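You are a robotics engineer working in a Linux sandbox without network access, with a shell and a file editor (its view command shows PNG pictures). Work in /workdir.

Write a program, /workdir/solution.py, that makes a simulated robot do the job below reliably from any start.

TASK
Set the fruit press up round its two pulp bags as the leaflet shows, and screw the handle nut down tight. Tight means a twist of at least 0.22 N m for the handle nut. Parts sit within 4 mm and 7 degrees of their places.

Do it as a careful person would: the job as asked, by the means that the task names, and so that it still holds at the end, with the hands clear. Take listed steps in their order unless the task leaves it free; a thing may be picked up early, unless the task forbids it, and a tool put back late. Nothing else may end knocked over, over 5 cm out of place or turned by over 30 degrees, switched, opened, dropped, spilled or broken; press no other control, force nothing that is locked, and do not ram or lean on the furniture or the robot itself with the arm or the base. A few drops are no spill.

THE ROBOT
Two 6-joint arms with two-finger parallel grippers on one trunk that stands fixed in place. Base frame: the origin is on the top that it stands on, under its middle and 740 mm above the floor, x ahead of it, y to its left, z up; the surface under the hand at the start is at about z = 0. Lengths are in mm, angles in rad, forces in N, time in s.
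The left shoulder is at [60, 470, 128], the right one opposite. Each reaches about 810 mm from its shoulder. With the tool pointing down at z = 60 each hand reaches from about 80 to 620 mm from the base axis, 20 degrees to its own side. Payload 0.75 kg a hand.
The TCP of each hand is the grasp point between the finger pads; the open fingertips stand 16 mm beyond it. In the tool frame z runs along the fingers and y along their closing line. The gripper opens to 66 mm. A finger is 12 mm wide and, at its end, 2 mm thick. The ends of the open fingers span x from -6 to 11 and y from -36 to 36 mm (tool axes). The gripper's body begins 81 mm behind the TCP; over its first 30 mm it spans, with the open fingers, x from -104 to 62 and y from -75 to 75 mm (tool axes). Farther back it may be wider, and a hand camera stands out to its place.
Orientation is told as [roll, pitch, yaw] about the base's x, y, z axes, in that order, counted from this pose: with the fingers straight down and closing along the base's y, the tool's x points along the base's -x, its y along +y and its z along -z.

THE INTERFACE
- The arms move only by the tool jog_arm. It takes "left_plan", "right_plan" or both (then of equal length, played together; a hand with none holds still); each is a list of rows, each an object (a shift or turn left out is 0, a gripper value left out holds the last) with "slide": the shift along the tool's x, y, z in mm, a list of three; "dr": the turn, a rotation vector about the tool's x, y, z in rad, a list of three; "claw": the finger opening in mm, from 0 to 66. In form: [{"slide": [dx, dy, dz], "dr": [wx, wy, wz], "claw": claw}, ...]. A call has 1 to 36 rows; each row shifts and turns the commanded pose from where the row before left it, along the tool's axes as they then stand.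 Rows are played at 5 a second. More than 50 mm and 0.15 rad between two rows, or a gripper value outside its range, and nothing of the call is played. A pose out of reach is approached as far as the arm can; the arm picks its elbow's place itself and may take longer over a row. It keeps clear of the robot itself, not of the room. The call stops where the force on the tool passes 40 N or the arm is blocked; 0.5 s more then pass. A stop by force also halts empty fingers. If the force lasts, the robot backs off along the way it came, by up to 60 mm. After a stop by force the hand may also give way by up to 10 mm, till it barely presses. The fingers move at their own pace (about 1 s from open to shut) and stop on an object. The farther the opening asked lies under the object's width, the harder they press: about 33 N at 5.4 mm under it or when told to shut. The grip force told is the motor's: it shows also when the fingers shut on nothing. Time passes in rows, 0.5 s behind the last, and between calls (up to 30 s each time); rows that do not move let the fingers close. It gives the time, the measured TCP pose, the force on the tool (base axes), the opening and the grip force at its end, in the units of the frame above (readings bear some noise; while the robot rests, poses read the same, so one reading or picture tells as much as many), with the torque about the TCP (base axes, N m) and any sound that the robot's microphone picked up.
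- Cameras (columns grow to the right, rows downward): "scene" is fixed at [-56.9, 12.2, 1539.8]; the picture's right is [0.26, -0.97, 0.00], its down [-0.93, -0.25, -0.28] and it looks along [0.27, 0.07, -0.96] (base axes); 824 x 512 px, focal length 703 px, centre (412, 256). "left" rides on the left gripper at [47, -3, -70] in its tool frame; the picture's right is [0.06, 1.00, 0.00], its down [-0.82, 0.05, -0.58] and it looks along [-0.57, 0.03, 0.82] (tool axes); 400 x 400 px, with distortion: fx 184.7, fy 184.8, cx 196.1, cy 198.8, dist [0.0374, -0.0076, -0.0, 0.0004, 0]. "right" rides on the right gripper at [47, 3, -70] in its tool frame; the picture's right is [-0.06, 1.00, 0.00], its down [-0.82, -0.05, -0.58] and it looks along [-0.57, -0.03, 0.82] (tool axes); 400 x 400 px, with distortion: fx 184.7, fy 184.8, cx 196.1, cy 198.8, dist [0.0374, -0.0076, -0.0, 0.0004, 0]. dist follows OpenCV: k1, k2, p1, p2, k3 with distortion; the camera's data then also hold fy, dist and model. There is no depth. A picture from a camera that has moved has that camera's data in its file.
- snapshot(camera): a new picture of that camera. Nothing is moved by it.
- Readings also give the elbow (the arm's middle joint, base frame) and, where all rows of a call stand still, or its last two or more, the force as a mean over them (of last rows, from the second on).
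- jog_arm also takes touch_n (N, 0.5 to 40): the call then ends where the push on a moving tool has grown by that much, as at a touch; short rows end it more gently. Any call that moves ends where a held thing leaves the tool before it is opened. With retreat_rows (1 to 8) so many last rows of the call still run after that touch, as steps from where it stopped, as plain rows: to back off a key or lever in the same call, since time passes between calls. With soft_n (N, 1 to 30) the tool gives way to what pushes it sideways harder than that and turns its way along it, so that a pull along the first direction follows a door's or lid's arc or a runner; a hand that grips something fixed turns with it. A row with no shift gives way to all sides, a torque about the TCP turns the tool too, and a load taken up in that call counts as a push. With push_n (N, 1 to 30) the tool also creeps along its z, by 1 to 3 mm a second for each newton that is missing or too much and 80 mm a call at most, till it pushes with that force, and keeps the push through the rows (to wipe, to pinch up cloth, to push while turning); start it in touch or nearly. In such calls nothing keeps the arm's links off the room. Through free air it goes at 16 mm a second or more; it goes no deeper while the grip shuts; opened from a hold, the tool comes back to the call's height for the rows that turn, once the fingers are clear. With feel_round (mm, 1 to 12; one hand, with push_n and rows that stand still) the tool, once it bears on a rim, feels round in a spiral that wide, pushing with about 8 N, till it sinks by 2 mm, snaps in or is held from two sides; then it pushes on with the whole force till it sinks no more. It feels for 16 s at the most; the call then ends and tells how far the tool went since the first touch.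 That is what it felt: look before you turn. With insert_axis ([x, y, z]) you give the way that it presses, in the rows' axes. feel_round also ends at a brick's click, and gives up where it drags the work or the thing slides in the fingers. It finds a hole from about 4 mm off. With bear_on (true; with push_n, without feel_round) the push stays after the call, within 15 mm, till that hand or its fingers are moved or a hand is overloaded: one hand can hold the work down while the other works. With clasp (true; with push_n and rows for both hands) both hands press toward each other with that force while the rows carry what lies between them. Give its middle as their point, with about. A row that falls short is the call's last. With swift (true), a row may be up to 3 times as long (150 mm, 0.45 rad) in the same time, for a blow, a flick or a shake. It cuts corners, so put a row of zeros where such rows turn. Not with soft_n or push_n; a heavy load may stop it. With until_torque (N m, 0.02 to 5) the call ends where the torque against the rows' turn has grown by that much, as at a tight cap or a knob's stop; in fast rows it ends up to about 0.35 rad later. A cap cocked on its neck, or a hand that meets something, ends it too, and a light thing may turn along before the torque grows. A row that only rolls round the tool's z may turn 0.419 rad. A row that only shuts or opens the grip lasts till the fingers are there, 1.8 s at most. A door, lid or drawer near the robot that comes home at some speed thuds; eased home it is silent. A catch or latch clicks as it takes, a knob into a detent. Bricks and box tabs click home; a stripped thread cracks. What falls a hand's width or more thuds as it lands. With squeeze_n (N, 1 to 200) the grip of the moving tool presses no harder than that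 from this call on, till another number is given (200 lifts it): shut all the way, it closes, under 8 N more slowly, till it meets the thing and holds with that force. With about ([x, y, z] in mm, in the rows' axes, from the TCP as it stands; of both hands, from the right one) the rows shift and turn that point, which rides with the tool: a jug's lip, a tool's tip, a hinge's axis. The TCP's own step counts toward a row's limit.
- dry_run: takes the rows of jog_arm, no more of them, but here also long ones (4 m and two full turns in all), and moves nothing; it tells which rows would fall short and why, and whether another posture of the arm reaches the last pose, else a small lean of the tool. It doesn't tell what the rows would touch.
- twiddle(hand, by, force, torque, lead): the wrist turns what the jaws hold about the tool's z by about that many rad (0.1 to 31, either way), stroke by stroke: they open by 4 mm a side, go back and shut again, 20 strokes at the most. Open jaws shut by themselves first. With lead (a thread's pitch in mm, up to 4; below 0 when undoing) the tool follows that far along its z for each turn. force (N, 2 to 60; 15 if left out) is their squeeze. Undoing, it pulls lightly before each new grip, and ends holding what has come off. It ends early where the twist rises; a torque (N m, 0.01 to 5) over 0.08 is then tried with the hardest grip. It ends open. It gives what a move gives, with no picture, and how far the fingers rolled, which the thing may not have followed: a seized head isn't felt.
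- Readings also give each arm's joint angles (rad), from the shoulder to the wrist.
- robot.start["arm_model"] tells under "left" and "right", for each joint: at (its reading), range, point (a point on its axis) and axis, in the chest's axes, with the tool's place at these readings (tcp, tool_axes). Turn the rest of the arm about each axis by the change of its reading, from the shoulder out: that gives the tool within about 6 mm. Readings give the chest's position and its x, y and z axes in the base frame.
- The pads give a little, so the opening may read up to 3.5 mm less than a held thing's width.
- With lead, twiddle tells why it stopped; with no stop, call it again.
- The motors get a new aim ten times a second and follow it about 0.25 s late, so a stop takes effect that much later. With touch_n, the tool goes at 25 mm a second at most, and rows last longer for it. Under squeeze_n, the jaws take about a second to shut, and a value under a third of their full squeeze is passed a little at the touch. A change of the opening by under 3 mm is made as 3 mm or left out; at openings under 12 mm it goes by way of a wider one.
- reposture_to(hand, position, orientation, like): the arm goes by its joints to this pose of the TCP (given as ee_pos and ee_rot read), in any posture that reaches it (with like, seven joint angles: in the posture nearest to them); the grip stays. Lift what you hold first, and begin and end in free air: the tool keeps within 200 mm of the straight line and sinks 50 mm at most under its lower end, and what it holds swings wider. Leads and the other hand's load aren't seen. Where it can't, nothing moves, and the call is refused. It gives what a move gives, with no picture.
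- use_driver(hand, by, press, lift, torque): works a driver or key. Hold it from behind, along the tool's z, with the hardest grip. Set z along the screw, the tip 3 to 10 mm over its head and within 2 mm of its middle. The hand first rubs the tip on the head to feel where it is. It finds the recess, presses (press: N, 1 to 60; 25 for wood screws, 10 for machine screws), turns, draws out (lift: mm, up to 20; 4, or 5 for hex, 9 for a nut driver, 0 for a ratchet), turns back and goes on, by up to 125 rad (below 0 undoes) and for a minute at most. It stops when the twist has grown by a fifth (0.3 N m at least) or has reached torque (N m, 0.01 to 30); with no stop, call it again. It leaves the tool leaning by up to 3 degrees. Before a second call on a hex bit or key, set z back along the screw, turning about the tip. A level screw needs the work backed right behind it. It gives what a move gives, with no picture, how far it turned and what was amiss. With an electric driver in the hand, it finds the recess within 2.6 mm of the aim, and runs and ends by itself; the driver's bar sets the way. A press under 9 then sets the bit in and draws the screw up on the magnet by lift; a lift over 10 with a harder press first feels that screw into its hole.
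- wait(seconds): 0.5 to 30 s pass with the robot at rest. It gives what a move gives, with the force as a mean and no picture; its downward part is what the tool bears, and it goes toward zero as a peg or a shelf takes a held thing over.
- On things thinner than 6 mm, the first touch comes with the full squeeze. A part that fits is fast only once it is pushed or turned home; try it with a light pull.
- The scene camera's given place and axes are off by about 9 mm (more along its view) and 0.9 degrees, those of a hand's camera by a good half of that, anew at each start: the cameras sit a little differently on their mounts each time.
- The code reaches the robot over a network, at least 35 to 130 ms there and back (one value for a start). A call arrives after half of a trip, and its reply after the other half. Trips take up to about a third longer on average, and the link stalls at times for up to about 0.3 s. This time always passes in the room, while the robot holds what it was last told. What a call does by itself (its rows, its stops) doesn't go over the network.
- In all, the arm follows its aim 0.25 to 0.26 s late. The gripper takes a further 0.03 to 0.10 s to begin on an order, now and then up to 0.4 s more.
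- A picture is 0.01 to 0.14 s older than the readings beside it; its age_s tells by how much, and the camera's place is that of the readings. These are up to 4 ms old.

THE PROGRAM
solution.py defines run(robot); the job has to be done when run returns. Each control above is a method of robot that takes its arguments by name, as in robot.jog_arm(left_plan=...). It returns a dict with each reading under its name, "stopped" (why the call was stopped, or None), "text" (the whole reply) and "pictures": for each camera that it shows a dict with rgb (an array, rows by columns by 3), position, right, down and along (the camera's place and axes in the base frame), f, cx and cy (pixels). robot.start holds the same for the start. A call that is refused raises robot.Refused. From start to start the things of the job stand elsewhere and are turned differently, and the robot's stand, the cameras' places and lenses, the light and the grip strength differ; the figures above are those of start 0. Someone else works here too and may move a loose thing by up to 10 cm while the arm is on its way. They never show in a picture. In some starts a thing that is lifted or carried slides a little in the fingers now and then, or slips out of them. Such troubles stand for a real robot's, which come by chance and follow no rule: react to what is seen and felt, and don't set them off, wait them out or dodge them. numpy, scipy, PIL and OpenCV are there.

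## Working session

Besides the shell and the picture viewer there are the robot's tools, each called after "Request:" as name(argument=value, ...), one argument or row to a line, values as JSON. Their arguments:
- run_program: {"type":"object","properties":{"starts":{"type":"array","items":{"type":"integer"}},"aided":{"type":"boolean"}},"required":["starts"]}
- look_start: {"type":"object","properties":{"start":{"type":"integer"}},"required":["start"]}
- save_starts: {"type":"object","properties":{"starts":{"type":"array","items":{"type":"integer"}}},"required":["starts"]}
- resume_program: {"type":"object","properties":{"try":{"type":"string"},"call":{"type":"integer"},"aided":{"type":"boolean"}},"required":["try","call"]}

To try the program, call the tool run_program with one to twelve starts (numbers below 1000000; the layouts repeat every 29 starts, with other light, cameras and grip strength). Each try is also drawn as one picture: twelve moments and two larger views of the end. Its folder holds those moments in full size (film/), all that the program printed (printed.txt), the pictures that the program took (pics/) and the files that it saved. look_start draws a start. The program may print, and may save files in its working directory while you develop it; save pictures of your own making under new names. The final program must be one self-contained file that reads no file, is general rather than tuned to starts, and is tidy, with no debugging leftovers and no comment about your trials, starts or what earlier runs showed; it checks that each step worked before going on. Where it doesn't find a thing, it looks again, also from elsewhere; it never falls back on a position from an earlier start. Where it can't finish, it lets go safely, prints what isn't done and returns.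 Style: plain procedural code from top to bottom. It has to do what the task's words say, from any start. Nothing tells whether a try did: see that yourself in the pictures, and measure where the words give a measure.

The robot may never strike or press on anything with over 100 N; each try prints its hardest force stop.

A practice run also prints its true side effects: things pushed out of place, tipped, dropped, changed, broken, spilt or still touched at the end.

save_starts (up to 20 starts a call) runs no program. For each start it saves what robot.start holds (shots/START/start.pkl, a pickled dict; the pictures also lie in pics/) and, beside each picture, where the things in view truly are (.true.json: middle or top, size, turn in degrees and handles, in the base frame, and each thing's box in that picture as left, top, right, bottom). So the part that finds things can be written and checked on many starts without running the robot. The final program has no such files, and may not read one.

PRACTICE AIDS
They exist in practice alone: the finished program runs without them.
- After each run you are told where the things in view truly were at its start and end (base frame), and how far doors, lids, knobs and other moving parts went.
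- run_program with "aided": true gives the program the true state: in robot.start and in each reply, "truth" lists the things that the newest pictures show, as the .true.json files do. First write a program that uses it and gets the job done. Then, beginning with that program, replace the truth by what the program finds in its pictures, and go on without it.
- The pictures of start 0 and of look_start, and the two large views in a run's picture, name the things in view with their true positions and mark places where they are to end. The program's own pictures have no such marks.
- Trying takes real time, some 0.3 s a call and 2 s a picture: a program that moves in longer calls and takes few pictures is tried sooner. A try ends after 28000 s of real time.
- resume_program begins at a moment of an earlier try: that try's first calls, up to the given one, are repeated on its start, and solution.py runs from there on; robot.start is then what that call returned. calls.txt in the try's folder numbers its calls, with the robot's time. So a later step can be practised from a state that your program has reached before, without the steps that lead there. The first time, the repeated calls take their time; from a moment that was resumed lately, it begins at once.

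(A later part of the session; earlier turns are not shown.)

Request:
run_program(
  starts=[1,16,18,19,20,22,23,24,25,26,27,28],
)

```text
start 1: the program ran to its end; ended at 1381 s after 796 calls; force stops 0; side effects: none; picture: runs/017_start1/film.png
truly, at the start (base frame, mm): press base middle [418.0, 58.0, 124.0], turned -89.0 degrees; cage floor middle [321.0, 285.0, 12.0], turned -91.0 degrees; oak stave middle [638.0, 475.0, 60.0], turned -79.0 degrees; oak stave middle [667.0, 120.0, 60.0], turned -79.0 degrees; oak stave middle [440.0, 537.0, 60.0], turned 77.0 degrees; oak stave middle [698.0, 358.0, 60.0], turned -89.0 degrees; oak stave middle [557.0, 564.0, 60.0], turned 6.0 degrees; oak stave middle [434.0, 271.0, 60.0], turned -62.0 degrees; oak stave middle [615.0, 183.0, 60.0], turned 153.0 degrees; oak stave middle [688.0, 187.0, 60.0], turned 114.0 degrees; cage hoop middle [293.0, 521.0, 9.0], turned -178.0 degrees; pulp bag middle [384.0, -337.0, 46.0], turned -72.0 degrees; half-moon board middle [394.0, -185.0, 20.0], turned -106.0 degrees; press block middle [632.0, 35.0, 17.0], turned -97.0 degrees; pulp bag middle [531.0, -130.0, 46.0], turned 42.0 degrees; press block middle [159.0, -66.0, 17.0], turned -51.0 degrees
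truly, at the end (base frame, mm): press base middle [419.0, 57.0, 124.0], turned -89.0 degrees; cage floor middle [424.0, 57.0, 62.0], turned -89.0 degrees; oak stave middle [378.0, 10.0, 116.0], turned 135.0 degrees; oak stave middle [472.0, 11.0, 116.0], turned -134.0 degrees; oak stave middle [471.0, 106.0, 116.0], turned -42.0 degrees; oak stave middle [491.0, 58.0, 116.0], turned -90.0 degrees; oak stave middle [358.0, 56.0, 116.0], turned 91.0 degrees; oak stave middle [423.0, 124.0, 116.0], turned 3.0 degrees; oak stave middle [377.0, 104.0, 116.0], turned 46.0 degrees; oak stave middle [426.0, -9.0, 116.0], turned 179.0 degrees; cage hoop middle [425.0, 58.0, 159.0], turned -88.0 degrees; pulp bag middle [455.0, 60.0, 102.0], turned -89.0 degrees; half-moon board middle [454.0, 57.0, 168.0], turned -89.0 degrees; press block middle [424.0, 31.0, 181.0], turned -89.0 degrees; half-moon board middle [395.0, 56.0, 168.0], turned 91.0 degrees; press block middle [423.0, 82.0, 181.0], turned 91.0 degrees
[53 126s] map 22 cpu 40 
[793 1374s] tighten 0.52
The press is set up and its nut is tight.
[796 1381s] END cpu 81 MB 276

start 16: the program ran to its end; ended at 1952 s after 1012 calls; force stops 0; side effects: none; picture: runs/017_start16/film.png
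truly, at the start (base frame, mm): press base middle [395.0, 100.0, 124.0], turned -90.0 degrees; cage floor middle [249.0, 327.0, 12.0], turned -100.0 degrees; oak stave middle [511.0, 299.0, 68.0], turned 81.0 degrees; oak stave middle [639.0, 620.0, 60.0], turned 143.0 degrees; oak stave middle [437.0, 293.0, 60.0], turned -134.0 degrees; oak stave middle [572.0, 621.0, 60.0], turned -45.0 degrees; oak stave middle [630.0, 279.0, 60.0], turned -80.0 degrees; oak stave middle [611.0, 372.0, 60.0], turned -164.0 degrees; oak stave middle [631.0, 472.0, 60.0], turned -63.0 degrees; oak stave middle [575.0, 37.0, 60.0], turned 103.0 degrees; cage hoop middle [332.0, 561.0, 9.0], turned 111.0 degrees; pulp bag middle [568.0, -124.0, 46.0], turned -104.0 degrees; half-moon board middle [450.0, -141.0, 20.0], turned -176.0 degrees; press block middle [353.0, -112.0, 17.0], turned 173.0 degrees; pulp bag middle [561.0, -277.0, 46.0], turned 78.0 degrees; half-moon board middle [463.0, -338.0, 20.0], turned -105.0 degrees
truly, at the end (base frame, mm): press base middle [405.0, 100.0, 124.0], turned -89.0 degrees; cage floor middle [411.0, 99.0, 62.0], turned -89.0 degrees; oak stave middle [364.0, 51.0, 116.0], turned 135.0 degrees; oak stave middle [412.0, 33.0, 116.0], turned 180.0 degrees; oak stave middle [363.0, 145.0, 116.0], turned 46.0 degrees; oak stave middle [409.0, 165.0, 116.0], turned 2.0 degrees; oak stave middle [345.0, 98.0, 116.0], turned 91.0 degrees; oak stave middle [477.0, 100.0, 116.0], turned -89.0 degrees; oak stave middle [458.0, 53.0, 116.0], turned -134.0 degrees; cage hoop middle [411.0, 98.0, 159.0], turned -89.0 degrees; half-moon board middle [381.0, 101.0, 168.0], turned 88.0 degrees; press block middle [409.0, 75.0, 181.0], turned -93.0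 degrees; pulp bag middle [378.0, 99.0, 102.0], turned 88.0 degrees; half-moon board middle [440.0, 99.0, 168.0], turned -92.0 degrees; press block middle [412.0, 126.0, 181.0], turned 87.0 degrees; bridge piece middle [410.0, 101.0, 209.0], turned -99.0 degrees
[53 127s] map 22 cpu 40 ba 0.34 le 0.37 wa 0.37
Mishap: a stave is no longer as it was.
Mishap: a stave is no longer as it was.
Mishap: a stave slipped out of the left hand.
Mishap: a washer slipped out of the right hand.
Mishap: a washer slipped out of the right hand.
Mishap: a nut slipped out of the right hand.
[860 1640s] tighten 0.10
[917 1753s] tighten 0.09
Mishap: the grip on the nut's hub missed.
Mishap: the grip on the nut's hub missed.
Mishap: the grip on the nut's hub missed.
Mishap: the grip on the nut's hub missed.
Mishap: the grip on the nut's hub missed.
Mishap: the grip on the nut's hub missed.
Not done: tightening the nut.
[1012 1952s] END cpu 102 MB 270

start 18: the program ran to its end; ended at 563 s after 186 calls; force stops 0; side effects: none; picture: runs/017_start18/film.png
truly, at the start (base frame, mm): press base middle [395.0, 100.0, 124.0], turned -90.0 degrees; cage floor middle [255.0, 330.0, 12.0], turned 0.0 degrees; oak stave middle [718.0, 524.0, 60.0], turned 113.0 degrees; oak stave middle [747.0, 316.0, 60.0], turned -48.0 degrees; oak stave middle [638.0, 389.0, 60.0], turned -90.0 degrees; oak stave middle [402.0, 368.0, 60.0], turned -146.0 degrees; oak stave middle [425.0, 474.0, 60.0], turned -50.0 degrees; oak stave middle [423.0, 264.0, 60.0], turned -129.0 degrees; oak stave middle [615.0, 170.0, 60.0], turned -50.0 degrees; oak stave middle [515.0, 502.0, 68.0], turned -91.0 degrees; cage hoop middle [267.0, 539.0, 9.0], turned 157.0 degrees; pulp bag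 middle [575.0, -63.0, 46.0], turned -90.0 degrees; half-moon board middle [469.0, -102.0, 20.0], turned -121.0 degrees; press block middle [309.0, -239.0, 17.0], turned 33.0 degrees; pulp bag middle [508.0, -244.0, 46.0], turned 87.0 degrees; half-moon board middle [381.0, -387.0, 20.0], turned 68.0 degrees
truly, at the end (base frame, mm): press base middle [394.0, 100.0, 124.0], turned -90.0 degrees; cage floor middle [355.0, 119.0, 128.0], turned -118.0 degrees; oak stave middle [718.0, 524.0, 60.0], turned 113.0 degrees; oak stave middle [747.0, 316.0, 60.0], turned -48.0 degrees; oak stave middle [638.0, 389.0, 60.0], turned -90.0 degrees; oak stave middle [402.0, 368.0, 60.0], turned -146.0 degrees; oak stave middle [425.0, 474.0, 60.0], turned -50.0 degrees; oak stave middle [423.0, 264.0, 60.0], turned -129.0 degrees; oak stave middle [615.0, 170.0, 60.0], turned -50.0 degrees; oak stave middle [515.0, 502.0, 68.0], turned -91.0 degrees; cage hoop middle [267.0, 539.0, 9.0], turned 157.0 degrees; pulp bag middle [575.0, -63.0, 46.0], turned -90.0 degrees; half-moon board middle [469.0, -102.0, 20.0], turned -121.0 degrees; press block middle [309.0, -239.0, 17.0], turned 33.0 degrees; pulp bag middle [508.0, -244.0, 46.0], turned 87.0 degrees; half-moon board middle [381.0, -387.0, 20.0], turned 68.0 degrees
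[53 128s] map 22 cpu 41 
Mishap: a floor slipped out of the left hand.
Mishap: a floor is no longer as it was.
Mishap: no way to bring a floor to its place.
Mishap: no way to bring a floor to its place.
Mishap: no way to bring a floor to its place.
Mishap: no way to bring a floor to its place.
Not done: placing the floor, placing the bag, placing the stave, placing the hoop, placing the board, placing the block, placing the plate, placing the washer, placing the nut, tightening the nut.
[186 563s] END cpu 61 MB 275

start 19: the program ran to its end; ended at 1749 s after 944 calls; force stops 0; side effects: none; picture: runs/017_start19/film.png
truly, at the start (base frame, mm): press base middle [421.0, 104.0, 124.0], turned -89.0 degrees; cage floor middle [329.0, 320.0, 12.0], turned -177.0 degrees; oak stave middle [640.0, 366.0, 60.0], turned 35.0 degrees; oak stave middle [703.0, 212.0, 60.0], turned -133.0 degrees; oak stave middle [628.0, 130.0, 60.0], turned 56.0 degrees; oak stave middle [185.0, 201.0, 60.0], turned -77.0 degrees; oak stave middle [618.0, 537.0, 60.0], turned -108.0 degrees; oak stave middle [635.0, 204.0, 60.0], turned 103.0 degrees; oak stave middle [402.0, 508.0, 60.0], turned 137.0 degrees; oak stave middle [203.0, 321.0, 60.0], turned 71.0 degrees; cage hoop middle [256.0, 565.0, 9.0], turned 60.0 degrees; pulp bag middle [551.0, -133.0, 46.0], turned -76.0 degrees; half-moon board middle [432.0, -108.0, 20.0], turned -86.0 degrees; press block middle [274.0, -252.0, 17.0], turned -95.0 degrees; pulp bag middle [571.0, -285.0, 46.0], turned 82.0 degrees; half-moon board middle [405.0, -309.0, 20.0], turned -81.0 degrees
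truly, at the end (base frame, mm): press base middle [421.0, 104.0, 124.0], turned -89.0 degrees; cage floor middle [426.0, 105.0, 62.0], turned -90.0 degrees; oak stave middle [473.0, 152.0, 116.0], turned -44.0 degrees; oak stave middle [473.0, 58.0, 116.0], turned -134.0 degrees; oak stave middle [360.0, 104.0, 116.0], turned 90.0 degrees; oak stave middle [427.0, 171.0, 116.0], turned 1.0 degrees; oak stave middle [427.0, 38.0, 116.0], turned 179.0 degrees; oak stave middle [380.0, 152.0, 116.0], turned 45.0 degrees; oak stave middle [380.0, 57.0, 116.0], turned 135.0 degrees; oak stave middle [493.0, 104.0, 116.0], turned -90.0 degrees; cage hoop middle [427.0, 104.0, 159.0], turned 91.0 degrees; half-moon board middle [397.0, 104.0, 168.0], turned 90.0 degrees; press block middle [427.0, 130.0, 181.0], turned -89.0 degrees; pulp bag middle [395.0, 104.0, 102.0], turned 90.0 degrees; half-moon board middle [456.0, 105.0, 168.0], turned -89.0 degrees; press block middle [428.0, 78.0, 181.0], turned 91.0 degrees
[53 129s] map 22 cpu 40 
Mishap: a stave does not sit right.
Mishap: a stave slipped out of the left hand.
Mishap: a stave slipped out of the left hand.
[843 1528s] tighten 0.11
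[941 1743s] tighten 0.55
The press is set up and its nut is tight.
[944 1749s] END cpu 98 MB 278

start 20: the program ran to its end; ended at 1396 s after 765 calls; force stops 0; side effects: none; picture: runs/017_start20/film.png
truly, at the start (base frame, mm): press base middle [347.0, 51.0, 124.0], turned -93.0 degrees; cage floor middle [242.0, 315.0, 12.0], turned -110.0 degrees; oak stave middle [636.0, 246.0, 60.0], turned -169.0 degrees; oak stave middle [559.0, 494.0, 60.0], turned -91.0 degrees; oak stave middle [518.0, 59.0, 60.0], turned 81.0 degrees; oak stave middle [569.0, 81.0, 60.0], turned -76.0 degrees; oak stave middle [456.0, 388.0, 68.0], turned 88.0 degrees; oak stave middle [395.0, 583.0, 60.0], turned -39.0 degrees; oak stave middle [599.0, 132.0, 60.0], turned 14.0 degrees; oak stave middle [536.0, 182.0, 60.0], turned 103.0 degrees; cage hoop middle [250.0, 562.0, 9.0], turned -4.0 degrees; pulp bag middle [486.0, -142.0, 46.0], turned -98.0 degrees; half-moon board middle [373.0, -168.0, 20.0], turned -89.0 degrees; press block middle [116.0, -31.0, 17.0], turned 27.0 degrees; pulp bag middle [493.0, -331.0, 46.0], turned -88.0 degrees; half-moon board middle [392.0, -308.0, 20.0], turned -85.0 degrees
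truly, at the end (base frame, mm): press base middle [347.0, 51.0, 124.0], turned -93.0 degrees; cage floor middle [353.0, 50.0, 62.0], turned -93.0 degrees; oak stave middle [304.0, 5.0, 116.0], turned 132.0 degrees; oak stave middle [419.0, 47.0, 116.0], turned -93.0 degrees; oak stave middle [357.0, 117.0, 116.0], turned -4.0 degrees; oak stave middle [308.0, 100.0, 116.0], turned 42.0 degrees; oak stave middle [402.0, 94.0, 116.0], turned -48.0 degrees; oak stave middle [286.0, 54.0, 116.0], turned 87.0 degrees; oak stave middle [397.0, 1.0, 116.0], turned -138.0 degrees; oak stave middle [349.0, -16.0, 116.0], turned 177.0 degrees; cage hoop middle [352.0, 50.0, 159.0], turned 87.0 degrees; half-moon board middle [382.0, 49.0, 168.0], turned -94.0 degrees; press block middle [355.0, 77.0, 181.0], turned -94.0 degrees; half-moon board middle [323.0, 53.0, 168.0], turned 85.0 degrees; press block middle [350.0, 25.0, 181.0], turned 87.0 degrees; bridge piece middle [352.0, 50.0, 209.0], turned -93.0 degrees
[53 126s] map 22 cpu 39 
Mishap: a hoop is no longer as it was.
Mishap: the grip on a board missed.
Mishap: a plate slipped out of the right hand.
[762 1389s] tighten 0.55
The press is set up and its nut is tight.
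[765 1396s] END cpu 84 MB 267

start 22: the program ran to its end; ended at 3261 s after 1201 calls; force stops 1, the hardest at 42 N; side effects: none; picture: runs/017_start22/film.png
truly, at the start (base frame, mm): press base middle [395.0, 100.0, 124.0], turned -90.0 degrees; cage floor middle [355.0, 314.0, 12.0], turned -94.0 degrees; oak stave middle [208.0, 366.0, 60.0], turned -116.0 degrees; oak stave middle [537.0, 465.0, 68.0], turned 58.0 degrees; oak stave middle [587.0, 179.0, 60.0], turned -4.0 degrees; oak stave middle [650.0, 172.0, 60.0], turned -95.0 degrees; oak stave middle [607.0, 389.0, 60.0], turned 30.0 degrees; oak stave middle [436.0, 634.0, 60.0], turned -37.0 degrees; oak stave middle [635.0, 460.0, 60.0], turned -125.0 degrees; oak stave middle [433.0, 557.0, 60.0], turned 130.0 degrees; cage hoop middle [265.0, 544.0, 9.0], turned 80.0 degrees; pulp bag middle [538.0, -159.0, 46.0], turned 76.0 degrees; half-moon board middle [128.0, -50.0, 20.0], turned 139.0 degrees; press block middle [582.0, 33.0, 17.0], turned 20.0 degrees; pulp bag middle [545.0, -300.0, 46.0], turned -95.0 degrees; half-moon board middle [315.0, -112.0, 20.0], turned 11.0 degrees
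truly, at the end (base frame, mm): press base middle [395.0, 100.0, 124.0], turned -90.0 degrees; cage floor middle [400.0, 101.0, 62.0], turned -90.0 degrees; oak stave middle [400.0, 35.0, 116.0], turned 180.0 degrees; oak stave middle [489.0, 505.0, 37.0], turned 35.0 degrees; oak stave middle [466.0, 100.0, 116.0], turned -90.0 degrees; oak stave middle [650.0, 172.0, 60.0], turned -95.0 degrees; oak stave middle [447.0, 148.0, 116.0], turned -45.0 degrees; oak stave middle [436.0, 634.0, 60.0], turned -37.0 degrees; oak stave middle [353.0, 53.0, 116.0], turned 134.0 degrees; oak stave middle [353.0, 148.0, 116.0], turned 45.0 degrees; cage hoop middle [265.0, 544.0, 9.0], turned 80.0 degrees; pulp bag middle [369.0, 101.0, 102.0], turned 90.0 degrees; half-moon board middle [128.0, -50.0, 20.0], turned 139.0 degrees; press block middle [359.0, 371.0, 17.0], turned -50.0 degrees; pulp bag middle [431.0, 100.0, 102.0], turned -90.0 degrees; half-moon board middle [315.0, -112.0, 20.0], turned 11.0 degrees
[53 128s] map 21 cpu 41 ba 0.36 ho 0.32
Mishap: a stave is not to be found.
Mishap: the left arm was stopped in row 5 (left hand): the force on the tool passed its limit at 42 N (the readings are from after the stop).
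Mishap: a stave is not to be found.
Mishap: a stave is not to be found.
Mishap: a stave is not to be found.
Mishap: a stave is not to be found.
Mishap: a stave is not to be found.
Not done: placing the stave, placing the hoop, placing the board, placing the block, placing the plate, placing the washer, placing the nut, tightening the nut.
[1201 3261s] END cpu 170 MB 271

start 23: the program ran to its end; ended at 1405 s after 751 calls; force stops 0; side effects: none; picture: runs/017_start23/film.png
truly, at the start (base frame, mm): press base middle [380.0, 106.0, 124.0], turned -88.0 degrees; cage floor middle [288.0, 339.0, 12.0], turned -81.0 degrees; oak stave middle [557.0, 197.0, 60.0], turned -58.0 degrees; oak stave middle [710.0, 352.0, 60.0], turned -142.0 degrees; oak stave middle [412.0, 343.0, 60.0], turned -120.0 degrees; oak stave middle [700.0, 229.0, 60.0], turned 64.0 degrees; oak stave middle [728.0, 458.0, 60.0], turned -84.0 degrees; oak stave middle [504.0, 618.0, 60.0], turned 98.0 degrees; oak stave middle [373.0, 469.0, 60.0], turned -87.0 degrees; oak stave middle [507.0, 394.0, 68.0], turned 125.0 degrees; cage hoop middle [236.0, 555.0, 9.0], turned -98.0 degrees; pulp bag middle [518.0, -91.0, 46.0], turned -122.0 degrees; half-moon board middle [307.0, -228.0, 20.0], turned -111.0 degrees; press block middle [290.0, -85.0, 17.0], turned 137.0 degrees; pulp bag middle [524.0, -313.0, 46.0], turned -124.0 degrees; half-moon board middle [132.0, -223.0, 20.0], turned -78.0 degrees
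truly, at the end (base frame, mm): press base middle [380.0, 106.0, 124.0], turned -88.0 degrees; cage floor middle [386.0, 106.0, 62.0], turned -87.0 degrees; oak stave middle [452.0, 110.0, 116.0], turned -86.0 degrees; oak stave middle [382.0, 173.0, 116.0], turned 4.0 degrees; oak stave middle [319.0, 103.0, 116.0], turned 93.0 degrees; oak stave middle [430.0, 155.0, 116.0], turned -41.0 degrees; oak stave middle [337.0, 151.0, 116.0], turned 47.0 degrees; oak stave middle [340.0, 57.0, 116.0], turned 137.0 degrees; cage hoop middle [385.0, 106.0, 159.0], turned -87.0 degrees; half-moon board middle [356.0, 105.0, 168.0], turned 92.0 degrees; press block middle [384.0, 131.0, 181.0], turned -87.0 degrees; pulp bag middle [353.0, 103.0, 102.0], turned 92.0 degrees; half-moon board middle [415.0, 108.0, 168.0], turned -88.0 degrees; press block middle [386.0, 80.0, 181.0], turned -86.0 degrees; bridge piece middle [385.0, 107.0, 209.0], turned 92.0 degrees; thrust collar middle [198.0, -346.0, 6.0], turned 130.0 degrees
[53 131s] map 22 cpu 40 wa 0.35
Mishap: a washer is no longer as it was.
Mishap: the grip on a washer missed.
Mishap: the grip on a washer missed.
Mishap: the grip on a washer missed.
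Mishap: the grip on a washer missed.
Mishap: the grip on a washer missed.
Not done: placing the washer, placing the nut, tightening the nut.
[751 1404s] END cpu 83 MB 272

start 24: the program ran to its end; ended at 1657 s after 903 calls; force stops 0; side effects: none; picture: runs/017_start24/film.png
truly, at the start (base frame, mm): press base middle [383.0, 109.0, 124.0], turned -86.0 degrees; cage floor middle [325.0, 325.0, 12.0], turned -90.0 degrees; oak stave middle [684.0, 250.0, 60.0], turned 14.0 degrees; oak stave middle [661.0, 200.0, 60.0], turned -122.0 degrees; oak stave middle [590.0, 302.0, 60.0], turned -53.0 degrees; oak stave middle [168.0, 319.0, 60.0], turned -76.0 degrees; oak stave middle [553.0, 606.0, 60.0], turned 91.0 degrees; oak stave middle [634.0, 552.0, 60.0], turned -129.0 degrees; oak stave middle [435.0, 282.0, 60.0], turned -86.0 degrees; oak stave middle [485.0, 589.0, 60.0], turned 23.0 degrees; cage hoop middle [303.0, 587.0, 9.0], turned 96.0 degrees; pulp bag middle [525.0, -142.0, 46.0], turned 94.0 degrees; half-moon board middle [393.0, -100.0, 20.0], turned -98.0 degrees; press block middle [603.0, 136.0, 17.0], turned 94.0 degrees; pulp bag middle [556.0, -285.0, 46.0], turned -89.0 degrees; half-moon board middle [425.0, -278.0, 20.0], turned -75.0 degrees
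truly, at the end (base frame, mm): press base middle [383.0, 108.0, 124.0], turned -86.0 degrees; cage floor middle [388.0, 109.0, 62.0], turned -87.0 degrees; oak stave middle [322.0, 105.0, 116.0], turned 93.0 degrees; oak stave middle [438.0, 63.0, 116.0], turned -132.0 degrees; oak stave middle [455.0, 112.0, 116.0], turned -87.0 degrees; oak stave middle [433.0, 158.0, 116.0], turned -41.0 degrees; oak stave middle [339.0, 153.0, 116.0], turned 48.0 degrees; oak stave middle [392.0, 43.0, 116.0], turned -177.0 degrees; oak stave middle [385.0, 175.0, 116.0], turned 4.0 degrees; oak stave middle [344.0, 59.0, 116.0], turned 138.0 degrees; cage hoop middle [389.0, 109.0, 159.0], turned -87.0 degrees; pulp bag middle [355.0, 108.0, 102.0], turned 92.0 degrees; half-moon board middle [420.0, 111.0, 168.0], turned -85.0 degrees; press block middle [392.0, 82.0, 181.0], turned 93.0 degrees; half-moon board middle [360.0, 107.0, 168.0], turned 94.0 degrees; press block middle [389.0, 134.0, 181.0], turned -87.0 degrees
[53 127s] map 22 cpu 41 
Mishap: a board slipped out of the right hand.
Mishap: a block slipped out of the right hand.
Mishap: the grip on a block missed.
Mishap: a block is no longer as it was.
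[874 1599s] tighten 0.10
[900 1649s] tighten 0.51
The press is set up and its nut is tight.
[903 1657s] END cpu 91 MB 280

start 25: the program ran to its end; ended at 1319 s after 779 calls; force stops 0; side effects: none; picture: runs/017_start25/film.png
truly, at the start (base frame, mm): press base middle [345.0, -50.0, 124.0], turned -90.0 degrees; cage floor middle [232.0, 180.0, 12.0], turned 20.0 degrees; oak stave middle [572.0, 392.0, 60.0], turned 2.0 degrees; oak stave middle [597.0, 46.0, 60.0], turned 33.0 degrees; oak stave middle [538.0, 182.0, 60.0], turned -12.0 degrees; oak stave middle [511.0, -3.0, 60.0], turned 99.0 degrees; oak stave middle [644.0, 118.0, 60.0], turned -126.0 degrees; oak stave middle [625.0, 264.0, 60.0], turned 51.0 degrees; oak stave middle [509.0, 469.0, 60.0], turned -132.0 degrees; oak stave middle [653.0, 36.0, 60.0], turned 108.0 degrees; cage hoop middle [276.0, 422.0, 9.0], turned -101.0 degrees; pulp bag middle [503.0, -293.0, 46.0], turned -68.0 degrees; half-moon board middle [85.0, -101.0, 20.0], turned 91.0 degrees; press block middle [246.0, -230.0, 17.0], turned -24.0 degrees; pulp bag middle [509.0, -457.0, 46.0], turned -121.0 degrees; half-moon board middle [363.0, -270.0, 20.0], turned 84.0 degrees
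truly, at the end (base frame, mm): press base middle [345.0, -50.0, 124.0], turned -90.0 degrees; cage floor middle [350.0, -50.0, 62.0], turned -90.0 degrees; oak stave middle [397.0, -3.0, 116.0], turned -44.0 degrees; oak stave middle [284.0, -49.0, 116.0], turned 89.0 degrees; oak stave middle [416.0, -49.0, 116.0], turned -89.0 degrees; oak stave middle [303.0, -97.0, 116.0], turned 135.0 degrees; oak stave middle [397.0, -97.0, 116.0], turned -135.0 degrees; oak stave middle [350.0, -116.0, 116.0], turned -180.0 degrees; oak stave middle [351.0, 16.0, 116.0], turned 0.0 degrees; oak stave middle [304.0, -3.0, 116.0], turned 45.0 degrees; cage hoop middle [350.0, -50.0, 159.0], turned -92.0 degrees; half-moon board middle [321.0, -50.0, 168.0], turned 87.0 degrees; press block middle [350.0, -77.0, 181.0], turned -90.0 degrees; half-moon board middle [380.0, -52.0, 168.0], turned -93.0 degrees; press block middle [351.0, -25.0, 181.0], turned 90.0 degrees; bridge piece middle [350.0, -50.0, 209.0], turned -90.0 degrees
[53 126s] map 22 cpu 39 
[776 1309s] tighten 0.54
The press is set up and its nut is tight.
[779 1318s] END cpu 81 MB 269

start 26: the program ran to its end; ended at 2270 s after 787 calls; force stops 0; side effects: none; picture: runs/017_start26/film.png
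truly, at the start (base frame, mm): press base middle [408.0, 100.0, 124.0], turned -90.0 degrees; cage floor middle [325.0, 325.0, 12.0], turned -90.0 degrees; oak stave middle [716.0, 403.0, 60.0], turned -110.0 degrees; oak stave middle [681.0, 322.0, 60.0], turned -30.0 degrees; oak stave middle [152.0, 160.0, 60.0], turned -171.0 degrees; oak stave middle [465.0, 243.0, 60.0], turned 174.0 degrees; oak stave middle [471.0, 637.0, 60.0], turned -60.0 degrees; oak stave middle [615.0, 316.0, 60.0], turned 88.0 degrees; oak stave middle [603.0, 188.0, 60.0], turned 142.0 degrees; oak stave middle [583.0, 102.0, 60.0], turned 165.0 degrees; cage hoop middle [322.0, 560.0, 9.0], turned -23.0 degrees; pulp bag middle [681.0, 137.0, 46.0], turned -64.0 degrees; half-moon board middle [452.0, -122.0, 20.0], turned -88.0 degrees; press block middle [448.0, -276.0, 17.0], turned 11.0 degrees; pulp bag middle [553.0, -93.0, 46.0], turned -124.0 degrees; half-moon board middle [311.0, -129.0, 20.0], turned 170.0 degrees
truly, at the end (base frame, mm): press base middle [408.0, 100.0, 124.0], turned -90.0 degrees; cage floor middle [414.0, 99.0, 62.0], turned -90.0 degrees; oak stave middle [746.0, 492.0, 21.0], turned -26.0 degrees; oak stave middle [714.0, 384.0, 24.0], turned -27.0 degrees; oak stave middle [152.0, 160.0, 60.0], turned -171.0 degrees; oak stave middle [414.0, 166.0, 116.0], turned 0.0 degrees; oak stave middle [471.0, 637.0, 60.0], turned -60.0 degrees; oak stave middle [696.0, 317.0, 14.0], turned 66.0 degrees; oak stave middle [596.0, 274.0, 7.0], turned 167.0 degrees; oak stave middle [583.0, 102.0, 60.0], turned 165.0 degrees; cage hoop middle [322.0, 560.0, 9.0], turned -23.0 degrees; pulp bag middle [383.0, 101.0, 102.0], turned 91.0 degrees; half-moon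 board middle [452.0, -122.0, 20.0], turned -88.0 degrees; press block middle [448.0, -276.0, 17.0], turned 11.0 degrees; pulp bag middle [445.0, 101.0, 102.0], turned -91.0 degrees; half-moon board middle [311.0, -129.0, 20.0], turned 170.0 degrees
[53 130s] map 22 cpu 44 
Mishap: the left arm was stopped in row 6 (left hand): the arm was blocked.
Mishap: the left arm was stopped in row 6 (left hand): the arm was blocked.
Mishap: the left arm was stopped in row 5 (left hand): the arm was blocked.
Mishap: a stave is no longer as it was.
Mishap: a stave is not to be found.
Mishap: a stave is not to be found.
Mishap: a stave is not to be found.
Mishap: a stave is not to be found.
Mishap: a stave is not to be found.
Not done: placing the stave, placing the hoop, placing the board, placing the block, placing the plate, placing the washer, placing the nut, tightening the nut.
[787 2270s] END cpu 138 MB 274

start 27: the program ran to its end; ended at 1657 s after 939 calls; force stops 0; side effects: none; picture: runs/017_start27/film.png
truly, at the start (base frame, mm): press base middle [395.0, 100.0, 124.0], turned -90.0 degrees; cage floor middle [303.0, 353.0, 12.0], turned 1.0 degrees; oak stave middle [631.0, 590.0, 60.0], turned -174.0 degrees; oak stave middle [562.0, 164.0, 60.0], turned 118.0 degrees; oak stave middle [377.0, 543.0, 60.0], turned -147.0 degrees; oak stave middle [702.0, 316.0, 60.0], turned -134.0 degrees; oak stave middle [642.0, 357.0, 60.0], turned -116.0 degrees; oak stave middle [689.0, 194.0, 60.0], turned 11.0 degrees; oak stave middle [582.0, 511.0, 60.0], turned 126.0 degrees; oak stave middle [614.0, 303.0, 60.0], turned -10.0 degrees; cage hoop middle [242.0, 596.0, 9.0], turned 95.0 degrees; pulp bag middle [315.0, -363.0, 46.0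], turned 84.0 degrees; half-moon board middle [517.0, -119.0, 20.0], turned -104.0 degrees; press block middle [582.0, 47.0, 17.0], turned -10.0 degrees; pulp bag middle [547.0, -299.0, 46.0], turned 154.0 degrees; half-moon board middle [409.0, -157.0, 20.0], turned -69.0 degrees
truly, at the end (base frame, mm): press base middle [395.0, 100.0, 124.0], turned -90.0 degrees; cage floor middle [401.0, 100.0, 62.0], turned 90.0 degrees; oak stave middle [354.0, 146.0, 116.0], turned 45.0 degrees; oak stave middle [401.0, 33.0, 116.0], turned 179.0 degrees; oak stave middle [334.0, 100.0, 116.0], turned 88.0 degrees; oak stave middle [448.0, 53.0, 116.0], turned -135.0 degrees; oak stave middle [354.0, 52.0, 116.0], turned 135.0 degrees; oak stave middle [401.0, 166.0, 116.0], turned 1.0 degrees; oak stave middle [448.0, 146.0, 116.0], turned -44.0 degrees; oak stave middle [468.0, 100.0, 116.0], turned -90.0 degrees; cage hoop middle [400.0, 100.0, 159.0], turned -91.0 degrees; half-moon board middle [371.0, 100.0, 168.0], turned 90.0 degrees; press block middle [401.0, 74.0, 181.0], turned -89.0 degrees; half-moon board middle [431.0, 100.0, 168.0], turned -89.0 degrees; press block middle [401.0, 125.0, 181.0], turned 90.0 degrees; bridge piece middle [401.0, 100.0, 209.0], turned 90.0 degrees
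[53 129s] map 22 cpu 39 
Mishap: a stave is no longer as it was.
Mishap: a hoop does not sit right.
Mishap: a block is no longer as it was.
[844 1539s] tighten 0.11
[870 1569s] tighten 0.12
[895 1598s] tighten 0.11
[920 1628s] tighten 0.11
[936 1649s] tighten 0.58
The press is set up and its nut is tight.
[939 1656s] END cpu 91 MB 277

start 28: the program ran to its end; ended at 1605 s after 908 calls; force stops 0; side effects: none; picture: runs/017_start28/film.png
truly, at the start (base frame, mm): press base middle [391.0, 46.0, 124.0], turned -90.0 degrees; cage floor middle [346.0, 268.0, 12.0], turned -84.0 degrees; oak stave middle [677.0, 427.0, 60.0], turned -133.0 degrees; oak stave middle [168.0, 201.0, 60.0], turned -93.0 degrees; oak stave middle [589.0, 43.0, 60.0], turned -159.0 degrees; oak stave middle [640.0, 482.0, 60.0], turned -173.0 degrees; oak stave middle [645.0, 224.0, 60.0], turned 46.0 degrees; oak stave middle [549.0, 580.0, 60.0], turned -164.0 degrees; oak stave middle [709.0, 249.0, 60.0], turned -82.0 degrees; oak stave middle [477.0, 574.0, 60.0], turned -98.0 degrees; cage hoop middle [322.0, 491.0, 9.0], turned 142.0 degrees; pulp bag middle [521.0, -137.0, 46.0], turned -100.0 degrees; half-moon board middle [431.0, -180.0, 20.0], turned -96.0 degrees; press block middle [326.0, -182.0, 17.0], turned -27.0 degrees; pulp bag middle [522.0, -288.0, 46.0], turned 0.0 degrees; half-moon board middle [394.0, -363.0, 20.0], turned -91.0 degrees
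truly, at the end (base frame, mm): press base middle [391.0, 46.0, 124.0], turned -90.0 degrees; cage floor middle [396.0, 46.0, 62.0], turned -91.0 degrees; oak stave middle [350.0, 94.0, 116.0], turned 44.0 degrees; oak stave middle [462.0, 45.0, 116.0], turned -91.0 degrees; oak stave middle [443.0, -2.0, 116.0], turned -135.0 degrees; oak stave middle [349.0, -1.0, 116.0], turned 134.0 degrees; oak stave middle [398.0, 113.0, 116.0], turned -2.0 degrees; oak stave middle [330.0, 47.0, 116.0], turned 88.0 degrees; oak stave middle [395.0, -21.0, 116.0], turned -180.0 degrees; oak stave middle [444.0, 92.0, 116.0], turned -45.0 degrees; cage hoop middle [397.0, 46.0, 159.0], turned -91.0 degrees; pulp bag middle [427.0, 47.0, 102.0], turned -91.0 degrees; half-moon board middle [425.0, 46.0, 168.0], turned -91.0 degrees; press block middle [396.0, 21.0, 181.0], turned -91.0 degrees; half-moon board middle [366.0, 48.0, 168.0], turned 89.0 degrees; press block middle [397.0, 73.0, 181.0], turned -92.0 degrees
[53 125s] map 22 cpu 41 
Mishap: a floor is no longer as it was.
Mishap: a stave is no longer as it was.
Mishap: a stave does not go down into its place.
Mishap: a stave is no longer as it was.
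[905 1599s] tighten 0.49
The press is set up and its nut is tight.
[908 1605s] END cpu 97 MB 273
```

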